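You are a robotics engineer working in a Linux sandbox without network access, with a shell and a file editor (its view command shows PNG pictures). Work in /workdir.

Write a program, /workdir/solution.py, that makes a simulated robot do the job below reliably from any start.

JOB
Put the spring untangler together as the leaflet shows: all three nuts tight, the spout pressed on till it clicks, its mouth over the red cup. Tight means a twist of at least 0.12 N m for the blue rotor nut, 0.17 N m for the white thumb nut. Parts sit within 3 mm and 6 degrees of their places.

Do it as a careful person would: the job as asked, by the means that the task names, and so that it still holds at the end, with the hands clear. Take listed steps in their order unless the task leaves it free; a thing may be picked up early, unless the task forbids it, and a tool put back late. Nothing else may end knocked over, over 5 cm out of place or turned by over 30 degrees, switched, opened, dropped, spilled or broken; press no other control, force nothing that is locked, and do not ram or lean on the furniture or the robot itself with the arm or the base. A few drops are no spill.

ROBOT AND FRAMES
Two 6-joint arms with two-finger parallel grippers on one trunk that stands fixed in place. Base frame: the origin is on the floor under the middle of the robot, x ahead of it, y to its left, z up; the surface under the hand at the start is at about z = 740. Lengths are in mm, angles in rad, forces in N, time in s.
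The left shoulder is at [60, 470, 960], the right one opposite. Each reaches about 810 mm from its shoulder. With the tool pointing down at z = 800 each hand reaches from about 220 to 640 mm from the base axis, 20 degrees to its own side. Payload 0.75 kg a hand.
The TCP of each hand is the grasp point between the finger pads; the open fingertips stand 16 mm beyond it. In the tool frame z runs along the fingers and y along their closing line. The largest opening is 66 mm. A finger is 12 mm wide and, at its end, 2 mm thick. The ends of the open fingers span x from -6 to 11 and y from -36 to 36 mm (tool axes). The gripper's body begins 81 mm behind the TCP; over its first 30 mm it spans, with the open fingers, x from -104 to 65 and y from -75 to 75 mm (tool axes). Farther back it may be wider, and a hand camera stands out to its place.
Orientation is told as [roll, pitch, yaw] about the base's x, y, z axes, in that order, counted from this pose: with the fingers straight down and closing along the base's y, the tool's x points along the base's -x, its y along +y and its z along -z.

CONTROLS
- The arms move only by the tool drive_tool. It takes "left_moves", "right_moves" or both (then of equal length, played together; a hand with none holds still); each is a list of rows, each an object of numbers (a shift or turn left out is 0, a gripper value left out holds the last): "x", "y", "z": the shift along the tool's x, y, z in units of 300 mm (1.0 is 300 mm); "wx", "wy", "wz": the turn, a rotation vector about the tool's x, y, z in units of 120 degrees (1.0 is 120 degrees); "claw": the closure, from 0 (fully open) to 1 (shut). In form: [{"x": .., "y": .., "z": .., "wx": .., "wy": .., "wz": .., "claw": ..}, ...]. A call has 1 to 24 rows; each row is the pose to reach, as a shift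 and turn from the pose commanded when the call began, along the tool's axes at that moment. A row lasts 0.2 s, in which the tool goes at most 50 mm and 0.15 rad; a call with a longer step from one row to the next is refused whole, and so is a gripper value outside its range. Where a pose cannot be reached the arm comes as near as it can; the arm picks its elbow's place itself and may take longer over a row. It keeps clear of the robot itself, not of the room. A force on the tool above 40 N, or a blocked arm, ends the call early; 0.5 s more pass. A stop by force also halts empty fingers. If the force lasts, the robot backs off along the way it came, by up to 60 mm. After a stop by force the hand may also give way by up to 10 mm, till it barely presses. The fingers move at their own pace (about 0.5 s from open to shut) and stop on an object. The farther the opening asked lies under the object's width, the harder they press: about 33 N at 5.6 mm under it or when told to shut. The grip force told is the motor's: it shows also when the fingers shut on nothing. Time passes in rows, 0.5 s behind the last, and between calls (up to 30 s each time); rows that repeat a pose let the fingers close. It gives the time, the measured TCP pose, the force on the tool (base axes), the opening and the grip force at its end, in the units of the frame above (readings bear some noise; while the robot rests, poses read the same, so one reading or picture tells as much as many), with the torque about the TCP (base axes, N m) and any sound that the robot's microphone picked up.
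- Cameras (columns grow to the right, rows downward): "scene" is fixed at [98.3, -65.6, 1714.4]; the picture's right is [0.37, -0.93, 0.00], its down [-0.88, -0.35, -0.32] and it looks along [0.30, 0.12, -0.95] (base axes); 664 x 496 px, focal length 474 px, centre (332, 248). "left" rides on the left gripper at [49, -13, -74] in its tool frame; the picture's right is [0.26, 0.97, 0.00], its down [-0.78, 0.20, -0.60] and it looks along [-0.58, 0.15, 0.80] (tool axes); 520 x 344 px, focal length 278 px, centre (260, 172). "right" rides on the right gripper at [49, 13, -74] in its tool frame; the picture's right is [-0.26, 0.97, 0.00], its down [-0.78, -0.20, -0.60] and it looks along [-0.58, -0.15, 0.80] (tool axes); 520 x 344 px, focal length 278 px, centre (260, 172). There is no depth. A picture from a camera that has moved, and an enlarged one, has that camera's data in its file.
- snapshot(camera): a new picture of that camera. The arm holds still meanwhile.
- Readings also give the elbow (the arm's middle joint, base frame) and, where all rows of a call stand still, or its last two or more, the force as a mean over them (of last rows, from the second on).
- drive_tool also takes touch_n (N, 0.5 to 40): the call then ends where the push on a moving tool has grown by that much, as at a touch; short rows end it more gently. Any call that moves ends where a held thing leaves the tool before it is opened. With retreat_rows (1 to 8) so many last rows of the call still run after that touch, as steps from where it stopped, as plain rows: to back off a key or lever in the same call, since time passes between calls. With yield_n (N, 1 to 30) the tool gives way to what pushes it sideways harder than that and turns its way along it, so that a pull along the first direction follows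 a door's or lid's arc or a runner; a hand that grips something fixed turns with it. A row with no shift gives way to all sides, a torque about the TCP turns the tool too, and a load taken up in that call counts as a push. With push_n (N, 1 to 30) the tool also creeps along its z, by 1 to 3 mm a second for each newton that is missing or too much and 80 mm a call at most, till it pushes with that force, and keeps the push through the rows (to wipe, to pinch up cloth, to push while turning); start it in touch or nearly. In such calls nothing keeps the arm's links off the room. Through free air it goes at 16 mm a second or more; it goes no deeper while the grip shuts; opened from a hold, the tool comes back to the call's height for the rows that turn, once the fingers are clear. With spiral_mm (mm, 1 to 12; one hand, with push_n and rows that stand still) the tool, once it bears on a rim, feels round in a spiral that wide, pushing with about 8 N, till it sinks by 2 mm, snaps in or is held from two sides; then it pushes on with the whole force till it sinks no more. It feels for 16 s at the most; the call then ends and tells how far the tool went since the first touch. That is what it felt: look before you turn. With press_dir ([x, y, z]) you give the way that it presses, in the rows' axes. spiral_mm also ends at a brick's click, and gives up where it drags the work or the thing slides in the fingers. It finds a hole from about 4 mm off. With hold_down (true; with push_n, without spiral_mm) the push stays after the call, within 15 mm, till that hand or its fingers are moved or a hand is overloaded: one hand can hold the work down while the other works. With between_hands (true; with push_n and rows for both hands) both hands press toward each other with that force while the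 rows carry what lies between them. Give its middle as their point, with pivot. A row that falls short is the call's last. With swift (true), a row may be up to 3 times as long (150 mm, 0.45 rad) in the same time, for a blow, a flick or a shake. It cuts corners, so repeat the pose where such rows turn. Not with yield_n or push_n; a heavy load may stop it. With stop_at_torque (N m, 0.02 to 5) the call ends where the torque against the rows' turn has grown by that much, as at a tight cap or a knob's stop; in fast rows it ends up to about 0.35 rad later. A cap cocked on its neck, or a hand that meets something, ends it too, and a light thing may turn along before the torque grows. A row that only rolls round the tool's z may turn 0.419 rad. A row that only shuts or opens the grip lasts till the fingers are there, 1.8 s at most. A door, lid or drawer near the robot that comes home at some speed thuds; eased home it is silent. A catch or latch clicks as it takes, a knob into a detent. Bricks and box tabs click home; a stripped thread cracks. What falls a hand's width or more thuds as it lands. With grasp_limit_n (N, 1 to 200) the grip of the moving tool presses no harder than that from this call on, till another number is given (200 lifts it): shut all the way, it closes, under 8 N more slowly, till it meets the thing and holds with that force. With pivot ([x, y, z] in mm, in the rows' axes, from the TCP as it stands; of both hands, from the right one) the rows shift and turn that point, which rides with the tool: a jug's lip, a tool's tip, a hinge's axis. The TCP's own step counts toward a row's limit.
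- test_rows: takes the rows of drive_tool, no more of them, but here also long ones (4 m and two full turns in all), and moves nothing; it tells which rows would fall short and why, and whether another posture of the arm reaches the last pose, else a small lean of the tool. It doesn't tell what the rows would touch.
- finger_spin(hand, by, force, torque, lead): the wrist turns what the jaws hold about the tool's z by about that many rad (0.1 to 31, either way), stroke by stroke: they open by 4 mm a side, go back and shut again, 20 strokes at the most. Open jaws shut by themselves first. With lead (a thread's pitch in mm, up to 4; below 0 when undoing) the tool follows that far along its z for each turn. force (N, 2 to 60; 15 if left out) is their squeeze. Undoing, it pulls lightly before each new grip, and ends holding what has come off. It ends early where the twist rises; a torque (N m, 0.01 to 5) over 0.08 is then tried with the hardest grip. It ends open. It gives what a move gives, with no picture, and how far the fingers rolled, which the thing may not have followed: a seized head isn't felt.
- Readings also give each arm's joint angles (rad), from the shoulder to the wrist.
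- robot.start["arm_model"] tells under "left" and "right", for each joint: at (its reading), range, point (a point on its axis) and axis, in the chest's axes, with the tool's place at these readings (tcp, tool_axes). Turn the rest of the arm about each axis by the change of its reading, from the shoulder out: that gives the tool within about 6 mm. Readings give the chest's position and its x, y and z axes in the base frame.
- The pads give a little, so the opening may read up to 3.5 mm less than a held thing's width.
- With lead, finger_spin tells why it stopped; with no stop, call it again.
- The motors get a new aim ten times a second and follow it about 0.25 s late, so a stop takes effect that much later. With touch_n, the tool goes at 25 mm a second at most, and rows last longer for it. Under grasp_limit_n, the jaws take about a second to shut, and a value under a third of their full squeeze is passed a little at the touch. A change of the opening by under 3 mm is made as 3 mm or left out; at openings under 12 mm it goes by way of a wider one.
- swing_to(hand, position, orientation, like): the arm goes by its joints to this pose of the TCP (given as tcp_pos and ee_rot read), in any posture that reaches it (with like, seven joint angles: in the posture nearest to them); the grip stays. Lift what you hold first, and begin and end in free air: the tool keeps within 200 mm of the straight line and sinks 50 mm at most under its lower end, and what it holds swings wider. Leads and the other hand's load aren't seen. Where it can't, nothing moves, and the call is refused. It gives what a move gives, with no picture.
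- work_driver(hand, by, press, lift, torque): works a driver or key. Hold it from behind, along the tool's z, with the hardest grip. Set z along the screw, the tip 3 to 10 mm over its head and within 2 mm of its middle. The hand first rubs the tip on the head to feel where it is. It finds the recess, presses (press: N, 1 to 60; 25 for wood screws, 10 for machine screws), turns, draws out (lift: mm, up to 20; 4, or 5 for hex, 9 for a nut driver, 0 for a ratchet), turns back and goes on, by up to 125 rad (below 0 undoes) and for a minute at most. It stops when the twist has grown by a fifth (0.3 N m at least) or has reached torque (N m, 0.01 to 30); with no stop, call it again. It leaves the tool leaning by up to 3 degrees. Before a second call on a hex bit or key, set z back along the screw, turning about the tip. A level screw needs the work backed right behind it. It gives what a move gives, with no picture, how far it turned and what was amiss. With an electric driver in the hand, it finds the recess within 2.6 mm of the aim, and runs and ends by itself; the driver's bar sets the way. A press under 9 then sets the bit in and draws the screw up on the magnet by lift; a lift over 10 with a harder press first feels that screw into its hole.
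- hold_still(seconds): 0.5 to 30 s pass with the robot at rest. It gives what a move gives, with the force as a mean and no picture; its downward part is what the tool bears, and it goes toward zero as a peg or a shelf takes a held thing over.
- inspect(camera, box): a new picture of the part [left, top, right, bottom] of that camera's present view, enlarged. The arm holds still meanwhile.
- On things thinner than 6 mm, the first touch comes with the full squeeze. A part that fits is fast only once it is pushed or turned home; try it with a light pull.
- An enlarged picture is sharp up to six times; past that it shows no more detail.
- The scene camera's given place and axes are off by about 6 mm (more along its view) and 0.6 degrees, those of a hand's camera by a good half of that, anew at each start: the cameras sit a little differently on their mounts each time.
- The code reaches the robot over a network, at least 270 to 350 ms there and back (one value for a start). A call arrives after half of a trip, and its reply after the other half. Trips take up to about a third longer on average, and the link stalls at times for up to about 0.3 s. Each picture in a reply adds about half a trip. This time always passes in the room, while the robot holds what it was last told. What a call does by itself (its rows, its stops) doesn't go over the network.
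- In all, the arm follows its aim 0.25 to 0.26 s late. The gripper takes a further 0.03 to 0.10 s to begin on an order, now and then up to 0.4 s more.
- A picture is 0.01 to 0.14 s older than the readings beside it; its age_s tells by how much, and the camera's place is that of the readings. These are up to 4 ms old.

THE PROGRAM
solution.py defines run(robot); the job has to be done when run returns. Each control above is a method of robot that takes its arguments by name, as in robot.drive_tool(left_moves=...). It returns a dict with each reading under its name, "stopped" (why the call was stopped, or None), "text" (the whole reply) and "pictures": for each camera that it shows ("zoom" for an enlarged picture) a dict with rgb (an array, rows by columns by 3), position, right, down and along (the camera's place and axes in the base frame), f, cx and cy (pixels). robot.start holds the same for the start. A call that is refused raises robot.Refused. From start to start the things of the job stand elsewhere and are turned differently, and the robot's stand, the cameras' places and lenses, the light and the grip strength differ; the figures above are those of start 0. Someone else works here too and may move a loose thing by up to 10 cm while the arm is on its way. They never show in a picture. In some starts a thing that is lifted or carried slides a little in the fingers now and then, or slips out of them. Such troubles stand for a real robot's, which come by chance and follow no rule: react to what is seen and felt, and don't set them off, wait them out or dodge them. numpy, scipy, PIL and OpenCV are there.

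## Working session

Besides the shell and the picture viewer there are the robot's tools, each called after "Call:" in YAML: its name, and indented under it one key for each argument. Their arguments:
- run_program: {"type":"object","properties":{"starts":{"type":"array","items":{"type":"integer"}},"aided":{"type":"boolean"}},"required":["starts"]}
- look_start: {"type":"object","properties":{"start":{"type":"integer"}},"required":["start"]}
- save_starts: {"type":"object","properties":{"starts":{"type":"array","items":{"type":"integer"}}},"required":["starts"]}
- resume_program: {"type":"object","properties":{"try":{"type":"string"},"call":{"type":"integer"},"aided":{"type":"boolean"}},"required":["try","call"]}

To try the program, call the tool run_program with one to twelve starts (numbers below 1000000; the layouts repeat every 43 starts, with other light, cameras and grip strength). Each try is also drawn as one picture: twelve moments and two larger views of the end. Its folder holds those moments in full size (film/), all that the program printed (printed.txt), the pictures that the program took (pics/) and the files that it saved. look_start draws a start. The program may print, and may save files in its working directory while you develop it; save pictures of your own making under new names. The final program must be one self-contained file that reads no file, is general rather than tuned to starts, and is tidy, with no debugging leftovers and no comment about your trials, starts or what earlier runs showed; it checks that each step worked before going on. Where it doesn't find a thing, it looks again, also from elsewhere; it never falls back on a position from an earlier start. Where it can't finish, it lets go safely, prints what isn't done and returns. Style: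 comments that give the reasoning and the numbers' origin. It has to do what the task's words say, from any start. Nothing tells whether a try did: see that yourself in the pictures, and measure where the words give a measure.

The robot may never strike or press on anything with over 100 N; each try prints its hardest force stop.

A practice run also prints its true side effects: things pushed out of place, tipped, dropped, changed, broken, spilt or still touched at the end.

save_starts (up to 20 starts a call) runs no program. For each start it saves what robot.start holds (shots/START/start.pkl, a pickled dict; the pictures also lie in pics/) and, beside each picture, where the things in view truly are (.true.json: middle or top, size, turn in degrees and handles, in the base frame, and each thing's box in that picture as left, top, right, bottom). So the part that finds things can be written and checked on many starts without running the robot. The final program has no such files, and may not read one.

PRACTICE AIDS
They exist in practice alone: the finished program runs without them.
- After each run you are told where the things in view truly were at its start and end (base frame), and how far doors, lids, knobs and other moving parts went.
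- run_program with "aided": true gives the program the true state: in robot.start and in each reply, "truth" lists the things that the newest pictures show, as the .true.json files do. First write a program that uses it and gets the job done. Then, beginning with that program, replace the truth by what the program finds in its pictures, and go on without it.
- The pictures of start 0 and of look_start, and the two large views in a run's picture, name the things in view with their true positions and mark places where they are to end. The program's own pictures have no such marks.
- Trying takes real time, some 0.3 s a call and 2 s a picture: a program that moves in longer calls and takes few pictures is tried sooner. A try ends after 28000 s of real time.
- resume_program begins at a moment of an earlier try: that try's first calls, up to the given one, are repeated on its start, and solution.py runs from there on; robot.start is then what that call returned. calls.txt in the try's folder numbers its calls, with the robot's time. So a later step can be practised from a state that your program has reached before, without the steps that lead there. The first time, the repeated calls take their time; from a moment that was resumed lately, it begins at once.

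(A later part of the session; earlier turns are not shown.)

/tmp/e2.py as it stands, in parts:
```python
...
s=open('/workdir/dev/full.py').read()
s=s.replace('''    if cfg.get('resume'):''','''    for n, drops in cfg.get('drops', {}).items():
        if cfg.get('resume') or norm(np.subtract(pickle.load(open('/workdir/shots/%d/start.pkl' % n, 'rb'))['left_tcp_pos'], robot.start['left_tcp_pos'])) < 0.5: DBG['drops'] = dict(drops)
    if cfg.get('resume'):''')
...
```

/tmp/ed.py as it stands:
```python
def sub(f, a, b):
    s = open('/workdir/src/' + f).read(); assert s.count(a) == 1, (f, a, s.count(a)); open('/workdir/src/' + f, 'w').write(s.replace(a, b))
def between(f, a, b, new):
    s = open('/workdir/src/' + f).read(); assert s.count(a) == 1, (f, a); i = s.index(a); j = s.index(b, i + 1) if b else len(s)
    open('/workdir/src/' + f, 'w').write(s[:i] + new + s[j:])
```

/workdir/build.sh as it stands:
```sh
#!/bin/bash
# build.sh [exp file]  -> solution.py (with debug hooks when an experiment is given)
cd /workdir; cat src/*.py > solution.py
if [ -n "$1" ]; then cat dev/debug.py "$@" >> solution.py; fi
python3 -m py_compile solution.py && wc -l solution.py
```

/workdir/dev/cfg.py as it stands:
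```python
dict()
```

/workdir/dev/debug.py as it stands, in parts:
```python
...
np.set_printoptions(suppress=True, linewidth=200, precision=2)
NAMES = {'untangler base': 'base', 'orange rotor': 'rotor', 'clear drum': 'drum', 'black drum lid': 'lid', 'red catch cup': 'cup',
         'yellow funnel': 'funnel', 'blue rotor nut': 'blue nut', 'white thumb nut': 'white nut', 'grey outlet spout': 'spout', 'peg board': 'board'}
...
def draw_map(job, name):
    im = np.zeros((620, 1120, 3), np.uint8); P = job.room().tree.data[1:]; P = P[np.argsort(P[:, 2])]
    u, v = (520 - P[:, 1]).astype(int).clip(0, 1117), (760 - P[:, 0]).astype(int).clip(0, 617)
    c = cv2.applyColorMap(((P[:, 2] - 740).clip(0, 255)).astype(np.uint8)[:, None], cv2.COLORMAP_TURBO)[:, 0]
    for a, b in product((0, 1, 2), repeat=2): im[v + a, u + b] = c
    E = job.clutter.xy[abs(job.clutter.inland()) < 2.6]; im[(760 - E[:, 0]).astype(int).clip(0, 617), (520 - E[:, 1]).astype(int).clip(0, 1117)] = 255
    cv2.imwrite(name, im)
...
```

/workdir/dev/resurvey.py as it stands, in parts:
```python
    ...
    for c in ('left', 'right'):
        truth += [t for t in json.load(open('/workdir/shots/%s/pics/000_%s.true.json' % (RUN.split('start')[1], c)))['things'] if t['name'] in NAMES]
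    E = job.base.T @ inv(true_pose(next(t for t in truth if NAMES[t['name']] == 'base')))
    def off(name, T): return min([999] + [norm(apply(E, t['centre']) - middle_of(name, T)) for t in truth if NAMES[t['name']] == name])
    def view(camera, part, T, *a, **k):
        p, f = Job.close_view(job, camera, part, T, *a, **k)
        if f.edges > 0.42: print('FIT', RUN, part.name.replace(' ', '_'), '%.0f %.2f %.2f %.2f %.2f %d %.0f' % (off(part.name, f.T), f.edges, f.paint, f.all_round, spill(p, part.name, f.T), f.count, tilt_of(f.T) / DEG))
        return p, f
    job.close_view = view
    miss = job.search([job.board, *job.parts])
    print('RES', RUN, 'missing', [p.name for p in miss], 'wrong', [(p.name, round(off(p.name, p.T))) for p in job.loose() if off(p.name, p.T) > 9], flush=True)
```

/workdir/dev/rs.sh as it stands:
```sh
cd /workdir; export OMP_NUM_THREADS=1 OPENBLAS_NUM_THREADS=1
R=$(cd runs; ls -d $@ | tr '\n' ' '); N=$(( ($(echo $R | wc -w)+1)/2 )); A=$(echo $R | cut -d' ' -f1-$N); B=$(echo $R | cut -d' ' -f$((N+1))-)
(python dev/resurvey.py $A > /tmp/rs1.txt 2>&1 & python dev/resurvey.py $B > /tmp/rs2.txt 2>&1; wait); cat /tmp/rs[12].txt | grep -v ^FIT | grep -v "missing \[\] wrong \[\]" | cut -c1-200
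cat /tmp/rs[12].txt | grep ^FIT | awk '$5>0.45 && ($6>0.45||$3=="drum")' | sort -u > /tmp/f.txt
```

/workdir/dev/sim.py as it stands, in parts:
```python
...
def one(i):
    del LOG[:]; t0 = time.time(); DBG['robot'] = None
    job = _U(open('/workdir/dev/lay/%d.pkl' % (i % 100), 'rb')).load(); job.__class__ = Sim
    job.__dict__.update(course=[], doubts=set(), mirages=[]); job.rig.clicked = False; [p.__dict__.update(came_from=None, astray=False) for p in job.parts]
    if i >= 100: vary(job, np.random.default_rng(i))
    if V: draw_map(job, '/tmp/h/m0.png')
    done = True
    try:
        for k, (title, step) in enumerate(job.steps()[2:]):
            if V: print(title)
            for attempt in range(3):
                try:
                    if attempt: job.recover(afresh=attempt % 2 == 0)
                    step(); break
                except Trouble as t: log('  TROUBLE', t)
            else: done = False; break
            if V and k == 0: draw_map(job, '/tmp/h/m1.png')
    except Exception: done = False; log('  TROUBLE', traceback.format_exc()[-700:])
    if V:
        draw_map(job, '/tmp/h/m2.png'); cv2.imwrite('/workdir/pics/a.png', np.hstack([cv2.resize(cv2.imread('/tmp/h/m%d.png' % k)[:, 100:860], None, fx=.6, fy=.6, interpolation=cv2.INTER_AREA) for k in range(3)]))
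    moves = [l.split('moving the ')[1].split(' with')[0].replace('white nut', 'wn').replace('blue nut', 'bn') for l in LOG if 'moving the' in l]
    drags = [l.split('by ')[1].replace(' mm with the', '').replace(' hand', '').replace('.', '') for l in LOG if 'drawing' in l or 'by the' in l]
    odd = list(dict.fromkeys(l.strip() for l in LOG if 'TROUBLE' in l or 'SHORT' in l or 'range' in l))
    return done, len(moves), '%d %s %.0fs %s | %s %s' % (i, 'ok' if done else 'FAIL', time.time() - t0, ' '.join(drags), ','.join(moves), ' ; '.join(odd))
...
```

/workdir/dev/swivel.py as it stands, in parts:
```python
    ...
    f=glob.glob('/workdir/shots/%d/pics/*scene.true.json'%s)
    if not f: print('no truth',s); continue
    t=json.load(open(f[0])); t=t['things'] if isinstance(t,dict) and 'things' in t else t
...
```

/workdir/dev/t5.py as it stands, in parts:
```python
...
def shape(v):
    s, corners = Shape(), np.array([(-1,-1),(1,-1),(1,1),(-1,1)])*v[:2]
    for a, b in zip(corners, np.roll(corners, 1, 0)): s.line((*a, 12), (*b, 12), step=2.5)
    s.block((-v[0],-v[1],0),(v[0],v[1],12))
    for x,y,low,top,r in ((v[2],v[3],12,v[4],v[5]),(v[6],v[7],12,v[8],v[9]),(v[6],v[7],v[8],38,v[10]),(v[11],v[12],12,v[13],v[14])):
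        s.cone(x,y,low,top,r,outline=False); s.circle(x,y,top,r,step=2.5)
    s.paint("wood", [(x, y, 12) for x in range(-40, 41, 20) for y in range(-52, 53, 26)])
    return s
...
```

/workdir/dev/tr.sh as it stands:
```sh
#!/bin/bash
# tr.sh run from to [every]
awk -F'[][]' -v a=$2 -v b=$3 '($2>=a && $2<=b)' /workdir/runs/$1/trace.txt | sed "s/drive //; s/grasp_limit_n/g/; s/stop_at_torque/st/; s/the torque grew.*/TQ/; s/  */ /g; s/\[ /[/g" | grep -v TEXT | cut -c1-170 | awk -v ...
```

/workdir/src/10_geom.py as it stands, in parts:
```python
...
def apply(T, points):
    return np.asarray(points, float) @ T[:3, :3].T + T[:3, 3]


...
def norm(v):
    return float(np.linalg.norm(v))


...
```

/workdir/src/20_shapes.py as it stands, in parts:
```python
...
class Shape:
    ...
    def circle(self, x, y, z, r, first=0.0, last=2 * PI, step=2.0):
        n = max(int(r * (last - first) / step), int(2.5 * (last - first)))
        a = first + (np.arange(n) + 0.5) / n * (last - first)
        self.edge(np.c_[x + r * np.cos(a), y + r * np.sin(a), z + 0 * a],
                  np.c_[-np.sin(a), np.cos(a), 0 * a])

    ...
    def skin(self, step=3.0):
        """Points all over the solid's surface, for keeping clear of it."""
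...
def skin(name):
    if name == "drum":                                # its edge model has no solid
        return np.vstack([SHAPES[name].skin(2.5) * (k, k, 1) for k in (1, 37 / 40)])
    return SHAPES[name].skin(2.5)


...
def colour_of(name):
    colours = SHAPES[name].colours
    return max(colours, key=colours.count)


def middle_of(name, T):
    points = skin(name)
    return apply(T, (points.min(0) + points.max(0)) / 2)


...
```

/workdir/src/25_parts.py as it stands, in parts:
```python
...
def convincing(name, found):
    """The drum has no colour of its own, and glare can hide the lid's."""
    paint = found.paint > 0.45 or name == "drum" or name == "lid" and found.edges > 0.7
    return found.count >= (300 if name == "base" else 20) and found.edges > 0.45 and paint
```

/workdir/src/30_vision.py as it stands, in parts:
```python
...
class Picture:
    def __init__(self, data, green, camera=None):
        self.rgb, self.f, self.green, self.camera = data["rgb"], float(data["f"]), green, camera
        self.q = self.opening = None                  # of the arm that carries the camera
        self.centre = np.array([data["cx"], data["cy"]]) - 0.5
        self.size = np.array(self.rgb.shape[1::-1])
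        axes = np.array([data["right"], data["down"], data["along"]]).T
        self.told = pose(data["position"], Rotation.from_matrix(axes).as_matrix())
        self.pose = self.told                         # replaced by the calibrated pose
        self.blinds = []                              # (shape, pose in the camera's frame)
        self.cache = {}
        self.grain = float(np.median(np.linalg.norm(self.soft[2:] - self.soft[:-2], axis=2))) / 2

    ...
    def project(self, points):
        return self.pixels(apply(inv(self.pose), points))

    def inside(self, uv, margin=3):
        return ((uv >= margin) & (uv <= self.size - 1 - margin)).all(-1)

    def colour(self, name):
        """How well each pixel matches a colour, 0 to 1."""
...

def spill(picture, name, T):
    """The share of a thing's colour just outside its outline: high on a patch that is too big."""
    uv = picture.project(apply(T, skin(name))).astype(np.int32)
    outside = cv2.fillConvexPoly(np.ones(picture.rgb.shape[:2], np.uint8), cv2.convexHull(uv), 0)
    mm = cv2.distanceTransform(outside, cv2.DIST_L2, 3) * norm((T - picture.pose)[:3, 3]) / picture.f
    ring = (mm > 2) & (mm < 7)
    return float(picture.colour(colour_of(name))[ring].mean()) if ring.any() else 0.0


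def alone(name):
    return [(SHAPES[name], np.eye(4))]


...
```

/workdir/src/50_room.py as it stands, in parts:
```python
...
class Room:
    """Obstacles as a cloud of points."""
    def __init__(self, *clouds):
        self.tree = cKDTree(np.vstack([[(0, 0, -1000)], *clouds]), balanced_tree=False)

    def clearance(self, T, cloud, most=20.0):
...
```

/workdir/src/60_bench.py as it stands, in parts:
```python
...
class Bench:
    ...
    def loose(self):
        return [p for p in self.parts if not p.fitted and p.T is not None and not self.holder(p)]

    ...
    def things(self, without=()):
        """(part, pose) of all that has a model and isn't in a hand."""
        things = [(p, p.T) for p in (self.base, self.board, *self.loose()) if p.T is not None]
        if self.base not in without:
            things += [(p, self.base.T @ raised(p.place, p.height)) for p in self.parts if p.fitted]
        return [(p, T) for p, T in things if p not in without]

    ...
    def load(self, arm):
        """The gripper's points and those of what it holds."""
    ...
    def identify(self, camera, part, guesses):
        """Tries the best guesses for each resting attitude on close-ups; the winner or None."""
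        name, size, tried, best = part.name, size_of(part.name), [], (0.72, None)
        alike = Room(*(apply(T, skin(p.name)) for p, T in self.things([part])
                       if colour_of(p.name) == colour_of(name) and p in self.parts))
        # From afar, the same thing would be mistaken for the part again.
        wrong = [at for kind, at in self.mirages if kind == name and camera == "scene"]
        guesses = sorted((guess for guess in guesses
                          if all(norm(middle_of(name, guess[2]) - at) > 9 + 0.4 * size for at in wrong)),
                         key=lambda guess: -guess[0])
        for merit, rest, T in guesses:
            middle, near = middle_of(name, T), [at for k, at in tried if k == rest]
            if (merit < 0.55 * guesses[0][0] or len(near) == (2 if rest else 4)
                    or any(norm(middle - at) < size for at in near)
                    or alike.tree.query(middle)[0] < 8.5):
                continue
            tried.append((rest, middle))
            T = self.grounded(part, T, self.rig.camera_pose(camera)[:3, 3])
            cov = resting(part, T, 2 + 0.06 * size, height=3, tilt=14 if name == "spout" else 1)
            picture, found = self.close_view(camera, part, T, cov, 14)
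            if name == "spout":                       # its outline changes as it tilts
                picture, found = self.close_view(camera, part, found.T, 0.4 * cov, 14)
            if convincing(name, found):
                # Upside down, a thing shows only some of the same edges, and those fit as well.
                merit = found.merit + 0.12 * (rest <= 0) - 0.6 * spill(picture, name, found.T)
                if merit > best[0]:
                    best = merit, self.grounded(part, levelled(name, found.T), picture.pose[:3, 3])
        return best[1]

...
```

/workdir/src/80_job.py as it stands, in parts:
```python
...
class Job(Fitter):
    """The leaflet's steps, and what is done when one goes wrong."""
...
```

```bash
cd /workdir && export OMP_NUM_THREADS=1 OPENBLAS_NUM_THREADS=1 && python - <<'E'
import sys; sys.path.insert(0,'dev')
from ed import *
sub('60_bench.py','''                merit = found.merit + 0.12 * (rest <= 0) - 0.6 * spill(picture, name, found.T)
''','''                # The rim of some larger thing fits too, but only from one side.
                merit = (found.merit + 0.12 * (rest <= 0) - 1.5 * max(0.45 - found.all_round, 0)
                         - 0.6 * spill(picture, name, found.T, beside))
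''')
sub('60_bench.py','''        alike = Room(*(apply(T, skin(p.name)) for p, T in self.things([part])
                       if colour_of(p.name) == colour_of(name) and p in self.parts))
''','''        alike = Room(*(apply(T, skin(p.name)) for p, T in self.things([part])
                       if colour_of(p.name) == colour_of(name) and p in self.parts))
        beside = Room(*(apply(p.T, skin(p.name)) for p in self.loose() if p is not part)).points
''')
between('30_vision.py','def spill(','def alone','''def spill(picture, name, T, beside):
    """The share of a thing's colour just outside its outline: high on a patch that is too big.
    The points `beside` are those of other things, which may have that colour too."""
    def mm_from(mask):
        return cv2.distanceTransform(mask, cv2.DIST_L2, 3) * norm((T - picture.pose)[:3, 3]) / picture.f
    uv, theirs = (picture.project(P).astype(np.int32) for P in (apply(T, skin(name)), beside))
    outside, free = np.ones((2, *picture.rgb.shape[:2]), np.uint8)
    cv2.fillConvexPoly(outside, cv2.convexHull(uv), 0)
    free[tuple(theirs[picture.inside(theirs)].T[::-1])] = 0
    ring = (abs(mm_from(outside) - 4.5) < 2.5) & (mm_from(free) > 2.5)
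    return float(picture.colour(colour_of(name))[ring].mean()) if ring.any() else 0.0


''')
sub('50_room.py','''        self.tree = cKDTree(np.vstack([[(0, 0, -1000)], *clouds]), balanced_tree=False)
''','''        self.points = np.vstack([np.empty((0, 3)), *clouds])
        self.tree = cKDTree(np.vstack([(0, 0, -1000), self.points]), balanced_tree=False)
''')
sub('25_parts.py','''    return found.count >= (300 if name == "base" else 20) and found.edges > 0.45 and paint''','''    return (found.count >= (300 if name == "base" else 20) and found.edges > 0.45
            and found.all_round > 0.12 and paint)''')
E
grep -n "tree.data" src/*.py; sed -i 's/\.tree\.data\[1:\]/.points/g' src/*.py; sed -i 's/spill(p, part.name, f.T)/spill(p, part.name, f.T, np.zeros((0,3)))/' dev/resurvey.py; dev/rs.sh '031_start*' '032_start*'; grep -v "  peck\|  seat\|  stroke" runs/032_start20/log.txt | sed -n 1,32p | cut -c1-220; dev/tr.sh 032_start20 86 600 | grep "fit drum" | cut -c1-130
```

```text
src/65_hands.py:180:            self.room([part]).tree.data[1:], self.later_room(part).tree.data[1:],
src/70_fitting.py:54:        fixed = self.clutter.space(self.room([self.base, *loose]).tree.data[1:])
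src/70_fitting.py:100:        space = self.clutter.space(self.room([self.base]).tree.data[1:])
src/70_fitting.py:323:        points = self.room([part]).tree.data
<string>:1055: RuntimeWarning: overflow encountered in multiply
RES 031_start13 missing ['white nut', 'cup'] wrong []
RES 031_start15 missing ['drum'] wrong [('spout', 12)]
RES 031_start16 missing ['cup'] wrong []
RES 031_start4 missing ['white nut'] wrong []
RES 031_start5 missing ['blue nut', 'white nut', 'white nut', 'cup'] wrong []
RES 031_start8 missing ['white nut'] wrong [('drum', 227)]
<string>:1055: RuntimeWarning: overflow encountered in multiply
RES 032_start20 missing ['drum', 'cup'] wrong []
RES 032_start21 missing ['drum'] wrong []
RES 032_start23 missing ['funnel'] wrong []
RES 032_start25 missing ['white nut'] wrong []
RES 032_start26 missing ['white nut', 'cup'] wrong []
RES 032_start31 missing ['white nut', 'cup'] wrong []
[0 t0] STEP 0 calibrate the cameras on the base
[87 t147] calibrated on 1 + 16 + 16 views, which miss by 0.9 to 3.7 standard deviations
[88 t147] STEP 1 find the parts
[153 t211] STEP 2 draw the base into reach
[153 t211]   drawing the base by [-54.  26.] mm with the left hand
[168 t247]   drawn [ -1.42 -10.17] 3.024963767542965 [ 1.45  1.79 -2.58] [15.9 -6.2 -6.7] True
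[171 t252]   drawn [ 4.5  -8.92] 2.1420481345762656 [ 1.03  2.24 -2.68] [13.7 -8.4 -6.4] True
[179 t268] STEP 3 put the rotor on
[179 t268]   the drum can't be taken off the rotor
[193 t285]   moving the rotor with the left hand
[255 t393] STEP 4 screw the blue nut tight
[255 t393]   moving the blue nut with the left hand
[358 t545]   turned 5.53 False False 23.0 [ 0.34 -0.46  1.7 ]
[362 t552]   turned 5.26 False False 23.2 [ 0.18 -0.5   0.11]
[364 t559]   turned 4.99 False False 22.2 [-0.15  0.1   0.65]
[369 t568]   turned 4.72 False False 22.7 [-0.82  0.56  0.77]
[371 t573]   turned 4.45 False False 23.4 [-0.3   0.09  0.94]
[373 t580]   turned 4.18 False False 22.2 [-0.5   0.08  1.51]
[375 t586]   turned 3.91 False False 22.9 [-0.52  0.18  1.67]
[382 t597]   turned 3.64 False False 23.2 [-0.41 -0.05 -1.46]
[384 t603]   turned 3.37 False False 22.2 [-0.22 -0.03 -1.02]
[389 t612]   turned 3.11 False False 22.9 [0.07 0.05 0.77]
[391 t617]   turned 2.84 False False 23.2 [ 0.17 -0.14  0.73]
[393 t624]   turned 2.57 False False 22.2 [-0.15  0.07  0.77]
[395 t629]   turned 2.3 False False 22.9 [ 0.16 -0.24  1.26]
[397 t635]   turned 2.03 False False 23.2 [-0.05 -0.03  1.41]
[401 t644]   turned 1.76 False False 22.2 [ 0.36 -0.2   0.96]
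[403 t649]   turned 1.49 False False 23.0 [ 0.57 -0.4   1.25]
[405 t655]   turned 1.22 False False 23.0 [ 0.57 -0.59  1.82]
[409 t664]   turned 0.95 False False 22.2 [ 0.27 -0.23 -0.32]
[411 t672]   turned 0.68 False False 23.0 [ 0.16 -0.13  0.04]
[413 t679]   turned 0.41 False False 23.2 [ 0.17 -0.14  0.34]
[120] fit drum scene f3704 e0.34 p0.00 n173 [3.49 -3.06 -2.46] [0.03 0.28 -0. ] [505.26 154.61 747.54] 0.5s
[121] fit drum scene f3708 e0.15 p0.00 n359 [-3.22 4.82 -0.01] [-1.29 0.4 0. ] [297.65 20.98 739.99] 0.7s
[122] fit drum scene f3708 e0.27 p0.00 n440 [-1.95 0.16 2.76] [2.11 -0.92 0. ] [397.32 311.03 742.76] 0.5s
[123] fit drum scene f3704 e0.23 p0.00 n440 [0.66 7.82 -0.23] [7.88 -1.29 -0. ] [404.53 -229.92 779.34] 0.7s
[149] fit drum left f861 e0.00 p0.00 n0 [5.86 3.64 -10.85] [-0.81 -0.03 -0.01] [506.61 157.95 739.15] 0.3s
[150] fit drum left f752 e0.59 p0.00 n265 [2.19 -0.33 4.97] [0.13 -4.76 -0. ] [369.25 83.59 777.81] 0.8s
[151] fit drum left f745 e0.86 p0.00 n179 [3.05 -0.74 -0.99] [0.14 -4.76 -0. ] [369.45 144.77 776.95] 0.7s
[152] fit drum left f870 e0.14 p0.00 n204 [-0.16 -5.44 -3.33] [-0.14 0.09 -0. ] [494.66 71.73 746.67] 0.2s
[153] fit drum left f1338 e0.05 p0.00 n183 [6.43 8.28 1.24] [-0.43 0.36 -0. ] [651.93 -73.17 741.24] 0.1s
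[184] fit drum scene f3704 e0.10 p0.00 n325 [0.13 -0.64 -1.74] [-0.62 -0.26 -0. ] [367.86 143.23 779.59] 0.3s
[192] fit drum left f835 e0.23 p0.00 n237 [0.07 -10.14 6. ] [-11.85 0.29 -0. ] [375.54 133.72 780.28] 0.1s
[193] fit drum left f629 e0.58 p0.00 n180 [4.1 -12.59 12.32] [-11.15 -7.97 -0. ] [382.17 131.25 776.79] 0.1s
[455] fit drum scene f3704 e0.31 p0.00 n190 [-3.97 -5.3 -2.21] [0.14 -0.06 0. ] [442.91 176.76 747.79] 0.1s
[456] fit drum scene f3708 e0.16 p0.00 n366 [-3.79 6.93 -1.32] [-0.61 0.2 0. ] [297.07 23.09 738.68] 0.2s
[464] fit drum left f937 e0.56 p0.00 n402 [-10.53 1.94 2.54] [2.93 -1.05 -0. ] [498.25 -34.64 802.53] 0.1s
[465] fit drum left f956 e0.06 p0.00 n175 [-0.08 4.24 1.14] [-0.27 -0.12 0. ] [497.61 120.24 751.14] 0.1s
[466] fit drum left f970 e0.28 p0.00 n440 [-1.98 3.22 -1.27] [-0.83 4.87 0. ] [439.26 41.06 781.98] 0.2s
[475] fit drum left f781 e0.80 p0.00 n267 [-0.92 0.59 -2.26] [-1.53 0.68 -0. ] [466. 94.37 790.92] 0.1s
[476] fit drum left f861 e0.98 p0.00 n188 [0.39 -0.86 1.98] [-1.49 -0.68 -0. ] [384.9 141.56 789.61] 0.1s
[477] fit drum left f846 e0.28 p0.00 n92 [-2.22 -0.07 -1.07] [-0.17 -0.02 0. ] [456.82 100.37 748.93] 0.1s
[498] fit drum scene f3704 e0.00 p0.00 n0 [-4.94 -7.24 -9.78] [-1.11 1.28 -0. ] [441.94 174.82 740.22] 0.2s
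[499] fit drum scene f3708 e0.21 p0.00 n358 [-1.36 5.03 -0.74] [-1.09 -1.01 -0. ] [299.5 21.19 739.26] 0.2s
[507] fit drum left f944 e0.32 p0.00 n178 [-4.6 -1.86 3.16] [-0.25 -0.6 -0. ] [440.67 176.71 753.16] 0.1s
[508] fit drum left f975 e0.15 p0.00 n147 [-14.97 3.08 -3.95] [0.15 -0.15 0. ] [471.97 98.32 746.05] 0.1s
[515] fit drum left f1006 e0.24 p0.00 n161 [-3.07 -4.72 -17.17] [-11.44 0.96 0. ] [190.12 -70. 783.07] 0.1s
[516] fit drum left f976 e0.15 p0.00 n330 [-4.59 -1.54 1.89] [0.23 1.67 0. ] [302.43 14.62 741.89] 0.1s
[517] fit drum left f1204 e0.86 p0.00 n204 [3.2 0.7 1.87] [-1.49 -4.26 0. ] [395.95 76.4 786.8 ] 0.1s
[518] fit drum left f1138 e0.24 p0.00 n88 [0.19 0. -0.07] [0.03 -0.07 -0. ] [440.84 176.98 749.93] 0.2s
[519] fit drum left f876 e0.07 p0.00 n379 [-4.42 5.82 2.58] [0.56 1.83 0.01] [370.21 -14.04 742.58] 0.1s
[541] fit drum scene f3704 e0.00 p0.00 n0 [-5.03 -6.74 -8.12] [-0.54 1.1 0. ] [441.85 175.32 741.88] 0.1s
[542] fit drum scene f3708 e0.14 p0.00 n359 [-3.65 4.94 -0.67] [-1.3 0.58 -0. ] [297.21 21.1 739.33] 0.2s
[549] fit drum left f1047 e0.82 p0.00 n239 [0.24 12.96 2.85] [-1.48 1.21 0. ] [437.21 48.23 789.76] 0.1s
[550] fit drum left f1385 e0.45 p0.00 n238 [-4.3 -9.38 0.57] [-4.99 4.98 -0. ] [494.07 -94.58 796.3 ] 0.1s
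[551] fit drum left f963 e0.36 p0.00 n133 [-1.25 1.42 -2.08] [1.11 -0.97 0. ] [443.2 178.82 747.92] 0.1s
[552] fit drum left f963 e0.20 p0.00 n235 [0.27 1.31 -0.26] [1.27 0.02 0. ] [444.73 89.44 749.74] 0.2s
[573] fit drum scene f3704 e0.00 p0.00 n0 [-5.19 -6.94 -9.79] [-0.88 1.44 0. ] [441.69 175.12 740.21] 0.3s
[574] fit drum scene f3708 e0.20 p0.00 n360 [-1.53 5.32 0.23] [-1.33 -1.09 -0. ] [299.33 21.48 740.23] 0.2s
[582] fit drum left f886 e0.50 p0.00 n295 [-1.31 -6.47 1.66] [-1.55 2.28 0. ] [515.25 157.99 781.31] 0.2s
[583] fit drum left f1003 e0.38 p0.00 n302 [1.97 -1.06 -3.99] [-1.81 -2.37 0. ] [591.33 134.84 778.03] 0.2s
[591] fit drum left f885 e0.29 p0.00 n132 [2.66 -4.04 2.11] [0.04 0.19 0. ] [440.52 173.01 752.11] 0.1s
[592] fit drum left f838 e0.08 p0.00 n139 [10.37 18.3 -5.05] [-0.43 -0.04 -0. ] [472.05 82.19 744.95] 0.1s
[600] fit drum left f1070 e0.00 p0.00 n0 [-2.41 -0.31 -11.73] [-0.15 -0.19 -0. ] [441.07 176.11 738.27] 0.1s
```

```bash
cd /workdir && export OMP_NUM_THREADS=1 OPENBLAS_NUM_THREADS=1 && ./build.sh dev/full.py && dev/tr.sh 032_start20 600 700 | grep "fit drum" | cut -c1-130 | head -8; cat > /tmp/d.py <<'E'
import json,glob,cv2,numpy as np,os,sys
ims=[]
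for run in ('032_start20','032_start21','031_start15','031_start8'):
    n=run.split('start')[1]
    t=[t for c in ('scene','left') for t in json.load(open('/workdir/shots/%s/pics/000_%s.true.json'%(n,c)))['things'] if t['name']=='clear drum']
    if not t: print(run,'no truth'); continue
    P=np.array(t[0]['centre']); got=0; print(run,P)
    for f in sorted(glob.glob('/workdir/runs/%s/pics/*_zoom.json'%run),key=lambda f:int(os.path.basename(f).split('_')[0])):
        k=int(os.path.basename(f).split('_')[0])
        if not 86<k<170: continue
        j=json.load(open(f)); d=P-j['position']; z=d@j['along']; u,v=j['cx']+j['f']*(d@j['right'])/z,j['cy']+j['f']*(d@j['down'])/z
        im=cv2.imread(f[:-4]+'png')
        if 40<u<im.shape[1]-40 and 40<v<im.shape[0]-40 and got<3:
            cv2.circle(im,(int(u),int(v)),3,(255,0,255),-1); im=cv2.resize(im,(400,290)); cv2.putText(im,'%s %d f%d'%(run,k,j['f']),(2,14),0,.5,(0,255,255),1); ims.append(im); got+=1
while len(ims)%4: ims.append(ims[0]*0)
cv2.imwrite('/workdir/pics/a.png',np.vstack([np.hstack(ims[i:i+4]) for i in range(0,len(ims),4)]))
E
python /tmp/d.py; grep -n '"drum"' src/20_shapes.py; sed -n '/def drum_shape/,/^def /p' src/20_shapes.py
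```

```text
2948 solution.py
[600] fit drum left f1070 e0.00 p0.00 n0 [-2.41 -0.31 -11.73] [-0.15 -0.19 -0. ] [441.07 176.11 738.27] 0.1s
[607] fit drum left f956 e0.38 p0.00 n30 [0.29 5.05 -1.14] [7.79 -0.22 0.01] [271.5 66.81 779.71] 0.1s
[608] fit drum left f956 e0.00 p0.00 n0 [0. 0. 0.] [0. 0. 0.] [187.91 52.77 780. ] 0.0s
[609] fit drum left f944 e0.10 p0.00 n191 [0.46 -7.46 2.95] [0.66 -0.56 -0. ] [301.32 8.69 742.95] 0.1s
[610] fit drum left f1047 e0.25 p0.00 n211 [3.21 4.44 -1.16] [0.98 -1.73 -0. ] [396.31 309.15 738.84] 0.1s
[620] fit drum right f975 e0.30 p0.00 n203 [-3.65 1. -2.87] [5.89 1.68 -0.01] [342.93 -264.28 783.65] 0.1s
[621] fit drum right f932 e0.30 p0.00 n406 [7.47 9.35 3.19] [-1.12 4.95 -0. ] [348.99 -212.83 772.53] 0.1s
[629] fit drum right f877 e0.22 p0.00 n414 [1.31 -3.24 -0.13] [-4.58 -1.2 -0. ] [259.59 -243.89 778.69] 0.1s
032_start20 [530. 311. 775.]
032_start21 [585. 269. 775.]
031_start15 [547. 110. 775.]
031_start8 [518. 300. 775.]
326:          "drum": drum_shape(), "lid": lid_shape(), "cup": cup_shape(), "funnel": funnel_shape(),
333:    if name == "drum":                                # its edge model has no solid
def drum_shape():
    s = Shape()
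    s.cone(0, 0, 0, DRUM_HEIGHT, 40, solid=False)              # one sees through it
    for z, r in product((0, DRUM_HEIGHT), (37, 40)):
        s.circle(0, 0, z, r, step=2.5)
    for z in (15, 35, 55):
        s.paint_ring("glass", 0, 0, z, 40, 14, (1, 0))
    return s


def lid_shape():
```

View /workdir/pics/a.png

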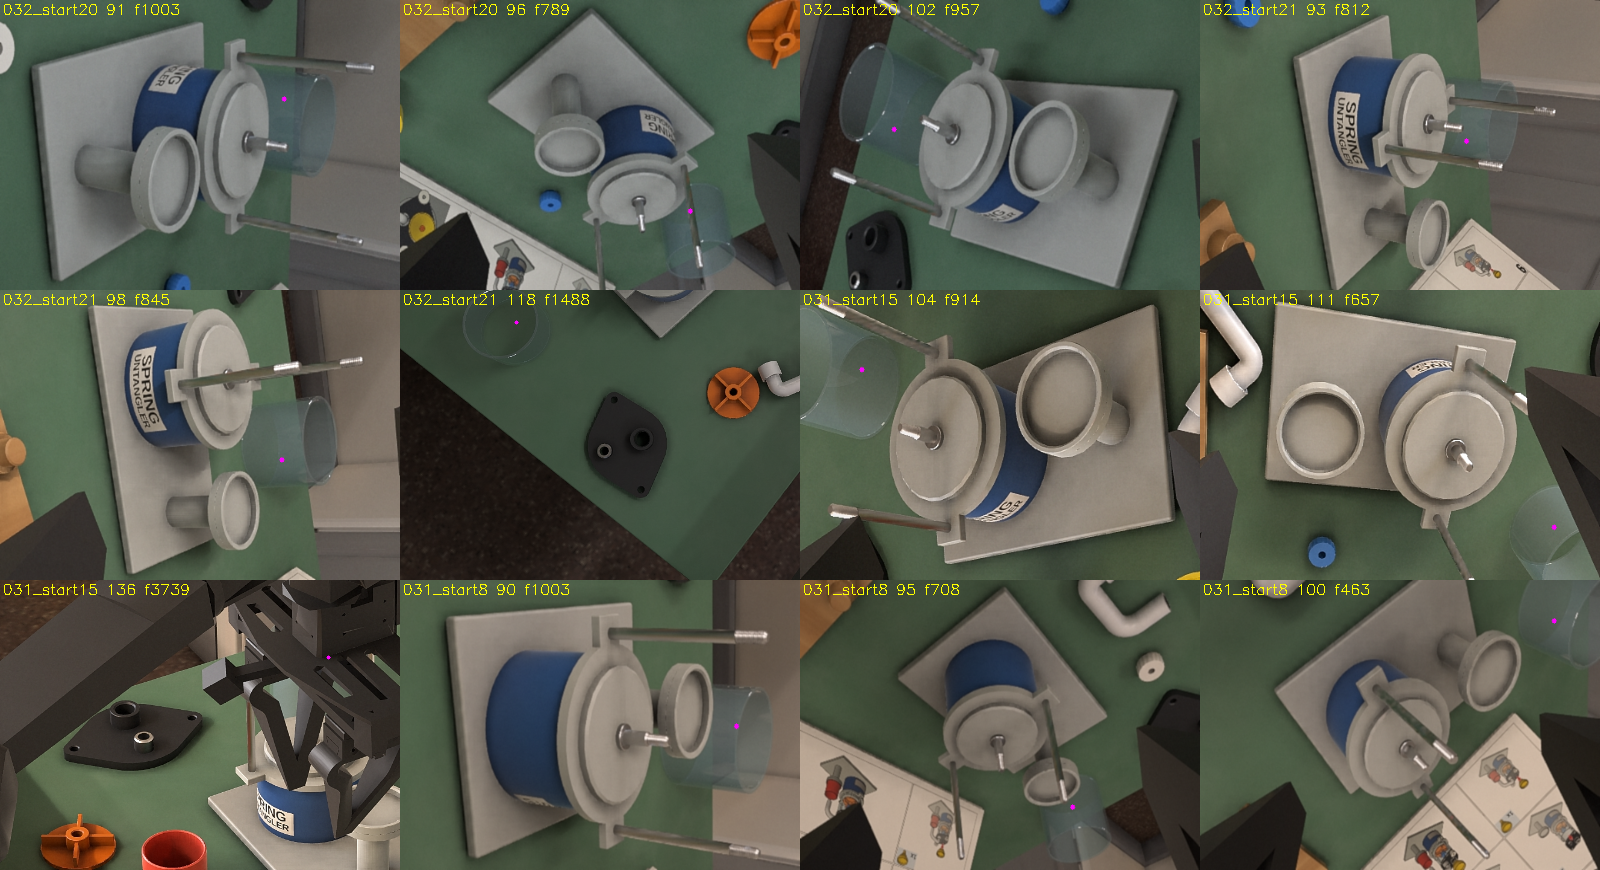

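```bash
cd /workdir && export OMP_NUM_THREADS=1 OPENBLAS_NUM_THREADS=1 && sed -i "s/if 40<u<im.shape\[1\]-40 and 40<v<im.shape\[0\]-40 and got<3:/if -20<u<im.shape[1]+20 and -20<v<im.shape[0]+20 and got<4 and j['position'][2]>1300 and run!='031_start15':/" /tmp/d.py && python /tmp/d.py && grep -n "drum" runs/032_start20/log.txt | head; dev/tr.sh 032_start20 629 700 | grep "fit drum" | cut -c1-130 | head; dev/tr.sh 032_start21 100 164 | grep "fit drum" | cut -c1-130
```

```text
032_start20 [530. 311. 775.]
032_start21 [585. 269. 775.]
031_start15 [547. 110. 775.]
031_start8 [518. 300. 775.]
9:[179 t268]   the drum can't be taken off the rotor
48:[434 t730] STEP 5 put the drum on
49:[434 t730]   no hand can get at the drum
50:[477 t782]   no hand can get at the drum
51:[519 t831]   no hand can get at the drum
52:[552 t870]   no hand can get at the drum
54:[722 t1117]   seat drum 0.7468324136260545 0.0 201 [ 0.58  0.31 -0.82 -0.36 -0.23  0.  ]
[629] fit drum right f877 e0.22 p0.00 n414 [1.31 -3.24 -0.13] [-4.58 -1.2 -0. ] [259.59 -243.89 778.69] 0.1s
[630] fit drum right f1224 e0.18 p0.00 n269 [3.4 0.57 -0.23] [0.39 0.35 0. ] [310.42 -105.52 739.77] 0.1s
[631] fit drum right f965 e0.12 p0.00 n384 [1.92 -2.28 -1.04] [-0.33 -1.29 0. ] [290.46 -218.29 738.96] 0.1s
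[645] fit drum scene f3704 e0.31 p0.00 n169 [-3.98 -5.33 -1.49] [-0. -0.07 0. ] [442.9 176.73 748.51] 0.1s
[646] fit drum scene f3708 e0.16 p0.00 n359 [-3.56 4.93 -0.1 ] [-1.39 0.34 0. ] [297.3 21.09 739.9 ] 0.2s
[654] fit drum left f1028 e0.34 p0.00 n192 [3.38 -5.01 -2.18] [-0.22 -0.21 -0. ] [444.02 178.52 747.82] 0.1s
[655] fit drum left f1032 e0.25 p0.00 n190 [0.5 -0.25 -3.7 ] [1.51 0.44 0. ] [476.95 93.78 746.3 ] 0.1s
[656] fit drum left f932 e0.53 p0.00 n351 [1.85 4.04 -3.78] [-1.58 1.88 -0. ] [455.77 120.95 788.15] 0.1s
[663] fit drum left f970 e0.18 p0.00 n82 [2.42 6.8 -2.6 ] [-0.06 0.06 0. ] [478.95 65.85 747.4 ] 0.1s
[664] fit drum left f1017 e0.67 p0.00 n224 [0.76 -0.45 -1.56] [2.51 -0.12 0. ] [220.01 62.35 779.24] 0.1s
[119] fit drum scene f3765 e0.00 p0.00 n0 [-0.73 1.99 -8.15] [-0.13 0.72 0.01] [501.04 105.65 741.85] 0.5s
[143] fit drum left f1175 e0.28 p0.00 n115 [1.86 -1.64 -4.95] [-10.06 0.34 0. ] [579.61 72.13 788.14] 0.3s
[144] fit drum left f956 e0.00 p0.00 n0 [7.53 -1.28 -9.49] [0.05 0.75 0. ] [503.76 104.48 740.51] 0.3s
[145] fit drum left f950 e0.32 p0.00 n232 [1.41 -0.85 -6.92] [-5.09 0.62 0. ] [526.89 97.46 788.59] 0.4s
[152] fit drum left f678 e0.51 p0.00 n24 [-0.24 -3.2 -1.27] [-10.57 0.13 -0.01] [494.32 85.58 790.24] 0.5s
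[153] fit drum left f694 e0.00 p0.00 n0 [0. 0. 0.] [0. 0. 0.] [450.03 184.18 789.93] 0.0s
[154] fit drum left f885 e0.12 p0.00 n356 [-1.34 -5.85 -0.65] [-0.09 0.66 0. ] [354.81 164.3 739.35] 0.6s
[162] fit drum left f1152 e0.61 p0.61 n440 [-0.51 1.27 -1.94] [0.49 -0.43 -0. ] [589.55 269.02 738.06] 0.1s
[163] fit drum left f1086 e0.31 p0.80 n440 [1.4 1.79 -2.52] [-3.4 0.81 -0. ] [620.56 265.63 778.6 ] 0.1s
```

View /workdir/pics/a.png

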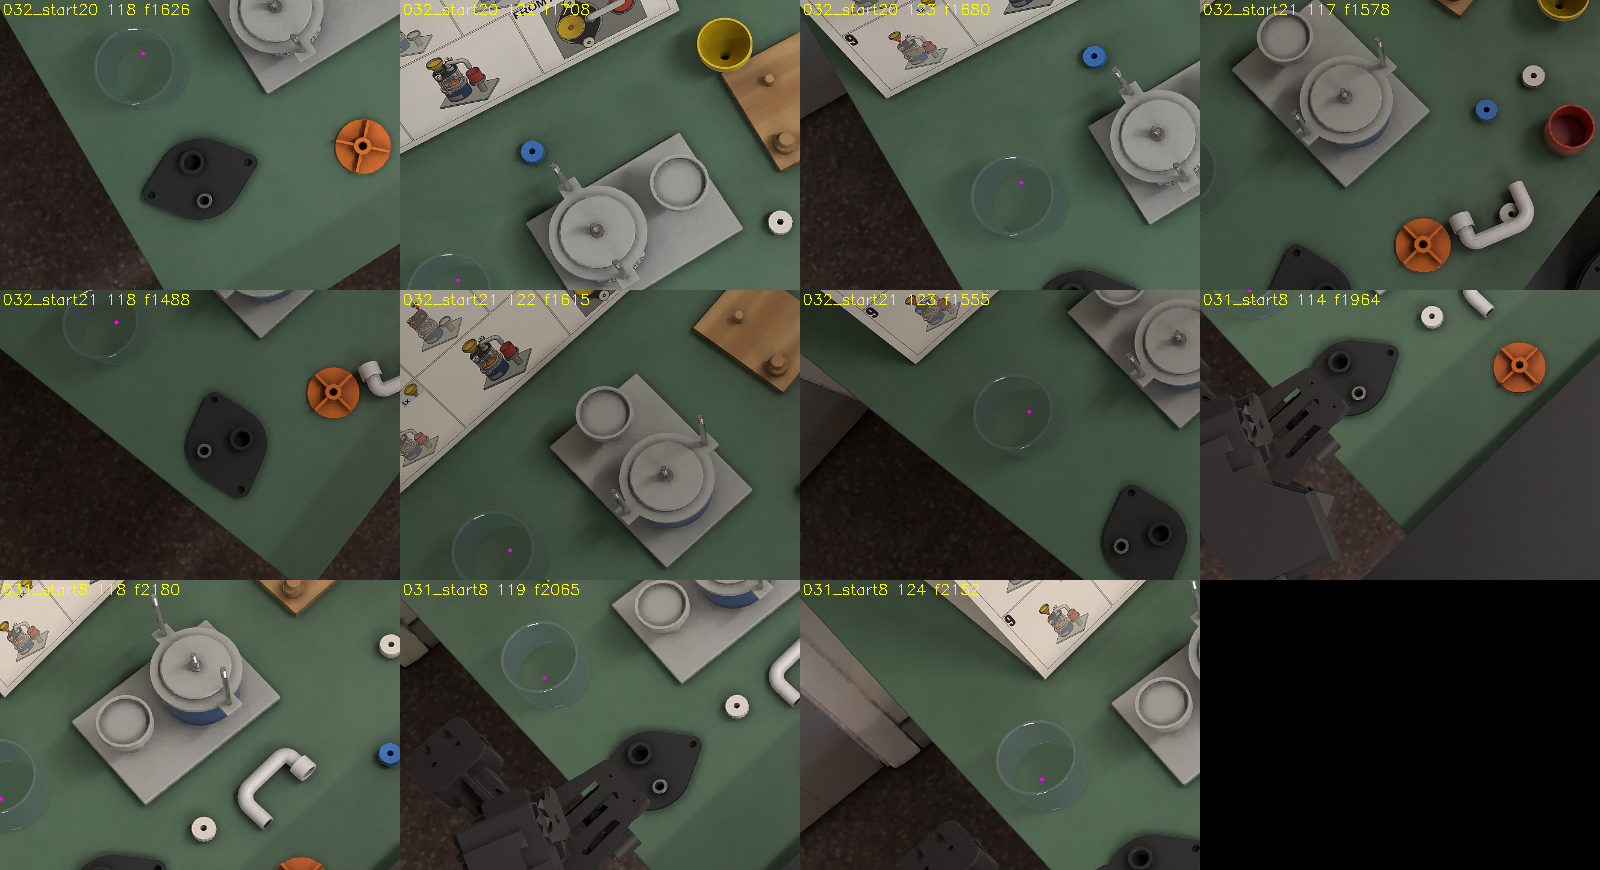

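```bash
cd /workdir && export OMP_NUM_THREADS=1 OPENBLAS_NUM_THREADS=1 && python - <<'E'
s=open('dev/resurvey.py').read()
s=s.replace("    job.close_view = view\n","""    job.close_view = view
    def ident(camera, part, guesses):
        G = sorted(guesses, key=lambda g: -g[0]); k = next((i for i, g in enumerate(G) if off(part.name, g[2]) < 12), None)
        if G: print('RANK', RUN, part.name.replace(' ', '_'), k, '%.2f' % (G[k][0] if k is not None else 0), 'top', [('%.2f' % g[0], g[1], middle_of(part.name, g[2])[:2].round().tolist()) for g in G[:1]])
        return Job.identify(job, camera, part, guesses)
    job.identify = ident
""")
open('dev/resurvey.py','w').write(s)
E
sed -i 's/grep -v ^FIT | grep -v "missing/grep ^RES | grep -v "missing/' dev/rs.sh; dev/rs.sh '031_start*' '032_start*' > /dev/null; cat /tmp/rs[12].txt | grep "^RANK" | awk '$3=="drum" || $4!="0"' | cut -c6-120; grep " drum " /tmp/f.txt | awk '$4<6' | cut -c5-
```

```text
031_start12 drum 0 0.54 top [('0.54', 0, [590.0, 249.0])]
031_start13 drum 0 0.82 top [('0.82', 0, [578.0, 182.0])]
031_start13 white_nut 5 1.05 top [('1.18', 1, [619.0, 37.0])]
031_start13 white_nut 5 1.05 top [('1.18', 1, [619.0, 37.0])]
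031_start15 board None 0.00 top [('1.12', 0, [479.0, -258.0])]
031_start15 rotor 9 0.94 top [('1.04', 1, [279.0, 15.0])]
031_start15 drum None 0.00 top [('0.27', 1, [639.0, 206.0])]
031_start15 lid 18 0.69 top [('1.03', 1, [376.0, 121.0])]
031_start15 white_nut 5 0.95 top [('1.10', 1, [462.0, 65.0])]
031_start15 white_nut 5 0.95 top [('1.10', 1, [462.0, 65.0])]
031_start16 drum 0 0.64 top [('0.64', 0, [572.0, 170.0])]
031_start16 white_nut 4 1.07 top [('1.33', 1, [327.0, -150.0])]
031_start16 white_nut 4 1.07 top [('1.33', 1, [327.0, -150.0])]
031_start18 drum 0 0.57 top [('0.57', 0, [541.0, 243.0])]
031_start18 white_nut 5 1.11 top [('1.21', 1, [299.0, 65.0])]
031_start18 white_nut 5 1.11 top [('1.21', 1, [299.0, 65.0])]
031_start19 drum 0 0.67 top [('0.67', 0, [504.0, 231.0])]
031_start19 white_nut 5 1.11 top [('1.16', 1, [327.0, -50.0])]
031_start19 white_nut 5 1.11 top [('1.16', 1, [327.0, -50.0])]
031_start3 drum 0 0.69 top [('0.69', 0, [590.0, 152.0])]
031_start3 white_nut 1 1.07 top [('1.12', 1, [510.0, 49.0])]
031_start3 white_nut 1 1.07 top [('1.12', 1, [510.0, 49.0])]
031_start4 drum 0 0.83 top [('0.83', 0, [436.0, 292.0])]
031_start4 white_nut 1 1.15 top [('1.16', 1, [525.0, 116.0])]
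031_start4 white_nut 1 1.15 top [('1.16', 1, [525.0, 116.0])]
031_start5 drum 0 0.66 top [('0.66', 0, [565.0, 286.0])]
031_start5 white_nut 2 1.15 top [('1.21', 1, [668.0, 318.0])]
031_start5 white_nut 2 1.15 top [('1.21', 1, [668.0, 318.0])]
031_start6 drum 0 0.75 top [('0.75', 0, [565.0, 262.0])]
031_start6 funnel 61 0.20 top [('1.38', 0, [597.0, -127.0])]
031_start8 drum 0 0.70 top [('0.70', 0, [522.0, 299.0])]
031_start8 white_nut 1 1.13 top [('1.22', 1, [628.0, 224.0])]
031_start8 white_nut 1 1.13 top [('1.22', 1, [628.0, 224.0])]
031_start8 funnel None 0.00 top [('1.55', 0, [515.0, -156.0])]
031_start9 drum 0 0.84 top [('0.84', 0, [584.0, 249.0])]
031_start9 white_nut 1 1.18 top [('1.21', 1, [317.0, -315.0])]
031_start9 white_nut 1 1.18 top [('1.21', 1, [317.0, -315.0])]
032_start20 drum 8 0.33 top [('0.68', 0, [504.0, 158.0])]
032_start20 white_nut 2 1.10 top [('1.18', 1, [508.0, 203.0])]
032_start20 white_nut 2 1.10 top [('1.18', 1, [508.0, 203.0])]
032_start21 drum 2 0.47 top [('0.86', 0, [504.0, 102.0])]
032_start21 white_nut 13 1.00 top [('1.17', 1, [589.0, 150.0])]
032_start21 white_nut 13 1.00 top [('1.17', 1, [589.0, 150.0])]
032_start22 drum 0 0.92 top [('0.92', 0, [565.0, 170.0])]
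032_start22 white_nut 16 1.08 top [('1.36', 1, [508.0, 49.0])]
032_start22 white_nut 16 1.08 top [('1.36', 1, [508.0, 49.0])]
032_start23 drum 0 0.78 top [('0.78', 0, [553.0, 280.0])]
032_start23 white_nut 4 1.10 top [('1.30', 1, [665.0, 315.0])]
032_start23 white_nut 4 1.10 top [('1.30', 1, [665.0, 315.0])]
032_start24 drum 0 0.54 top [('0.54', 0, [516.0, 176.0])]
032_start24 white_nut 3 1.14 top [('1.24', 1, [281.0, -74.0])]
032_start24 white_nut 3 1.14 top [('1.24', 1, [281.0, -74.0])]
032_start24 funnel None 0.00 top [('1.49', 0, [563.0, -182.0])]
032_start25 drum 0 0.65 top [('0.65', 0, [596.0, 225.0])]
032_start25 white_nut 10 1.12 top [('1.25', 1, [528.0, 101.0])]
032_start25 white_nut 10 1.12 top [('1.25', 1, [528.0, 101.0])]
032_start25 funnel None 0.00 top [('1.50', 0, [592.0, -235.0])]
032_start26 drum 0 0.78 top [('0.78', 0, [547.0, 366.0])]
032_start26 white_nut 2 1.18 top [('1.19', 1, [653.0, -119.0])]
032_start26 white_nut 2 1.18 top [('1.19', 1, [653.0, -119.0])]
032_start27 drum 0 0.91 top [('0.91', 0, [565.0, 152.0])]
032_start27 white_nut 6 1.18 top [('1.41', 1, [496.0, -107.0])]
032_start27 white_nut 6 1.18 top [('1.41', 1, [496.0, -107.0])]
032_start28 drum 1 0.61 top [('0.63', 0, [547.0, 102.0])]
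032_start28 white_nut 8 1.14 top [('1.50', 1, [305.0, -40.0])]
032_start28 white_nut 8 1.14 top [('1.50', 1, [305.0, -40.0])]
032_start28 funnel None 0.00 top [('1.48', 0, [592.0, -151.0])]
032_start29 drum 3 0.50 top [('0.59', 0, [565.0, -8.0])]
032_start29 white_nut 8 1.14 top [('1.24', 1, [510.0, 34.0])]
032_start29 white_nut 8 1.14 top [('1.24', 1, [510.0, 34.0])]
032_start31 drum 2 0.39 top [('0.46', 0, [522.0, 35.0])]
032_start31 white_nut 11 1.13 top [('1.39', 1, [386.0, 37.0])]
032_start31 white_nut 11 1.13 top [('1.39', 1, [386.0, 37.0])]
032_start31 funnel None 0.00 top [('1.44', 0, [529.0, -156.0])]
031_start12 drum 2 0.77 0.73 0.70 0.00 440 0
031_start13 drum 2 0.82 0.84 0.54 0.00 106 1
031_start16 drum 2 0.68 0.52 0.48 0.00 168 0
031_start18 drum 1 0.80 0.22 0.77 0.00 440 0
031_start19 drum 1 0.77 0.71 0.70 0.00 440 0
031_start3 drum 1 0.77 0.66 0.71 0.00 440 0
031_start4 drum 1 0.81 0.71 0.77 0.00 440 0
031_start5 drum 1 0.77 0.00 0.56 0.00 147 0
031_start6 drum 1 0.81 0.53 0.77 0.00 440 0
031_start9 drum 1 0.83 0.68 0.78 0.00 440 0
032_start22 drum 1 0.80 0.72 0.74 0.00 440 0
032_start23 drum 1 0.84 0.46 0.78 0.00 440 0
032_start24 drum 2 0.79 0.45 0.71 0.00 440 0
032_start25 drum 2 0.67 0.59 0.51 0.00 256 1
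032_start26 drum 0 0.74 0.68 0.68 0.00 440 0
032_start27 drum 0 0.77 0.94 0.74 0.00 440 0
032_start28 drum 1 0.78 0.40 0.75 0.00 440 0
032_start29 drum 1 0.73 0.38 0.62 0.00 440 0
032_start31 drum 2 0.72 0.29 0.59 0.00 76 0
```

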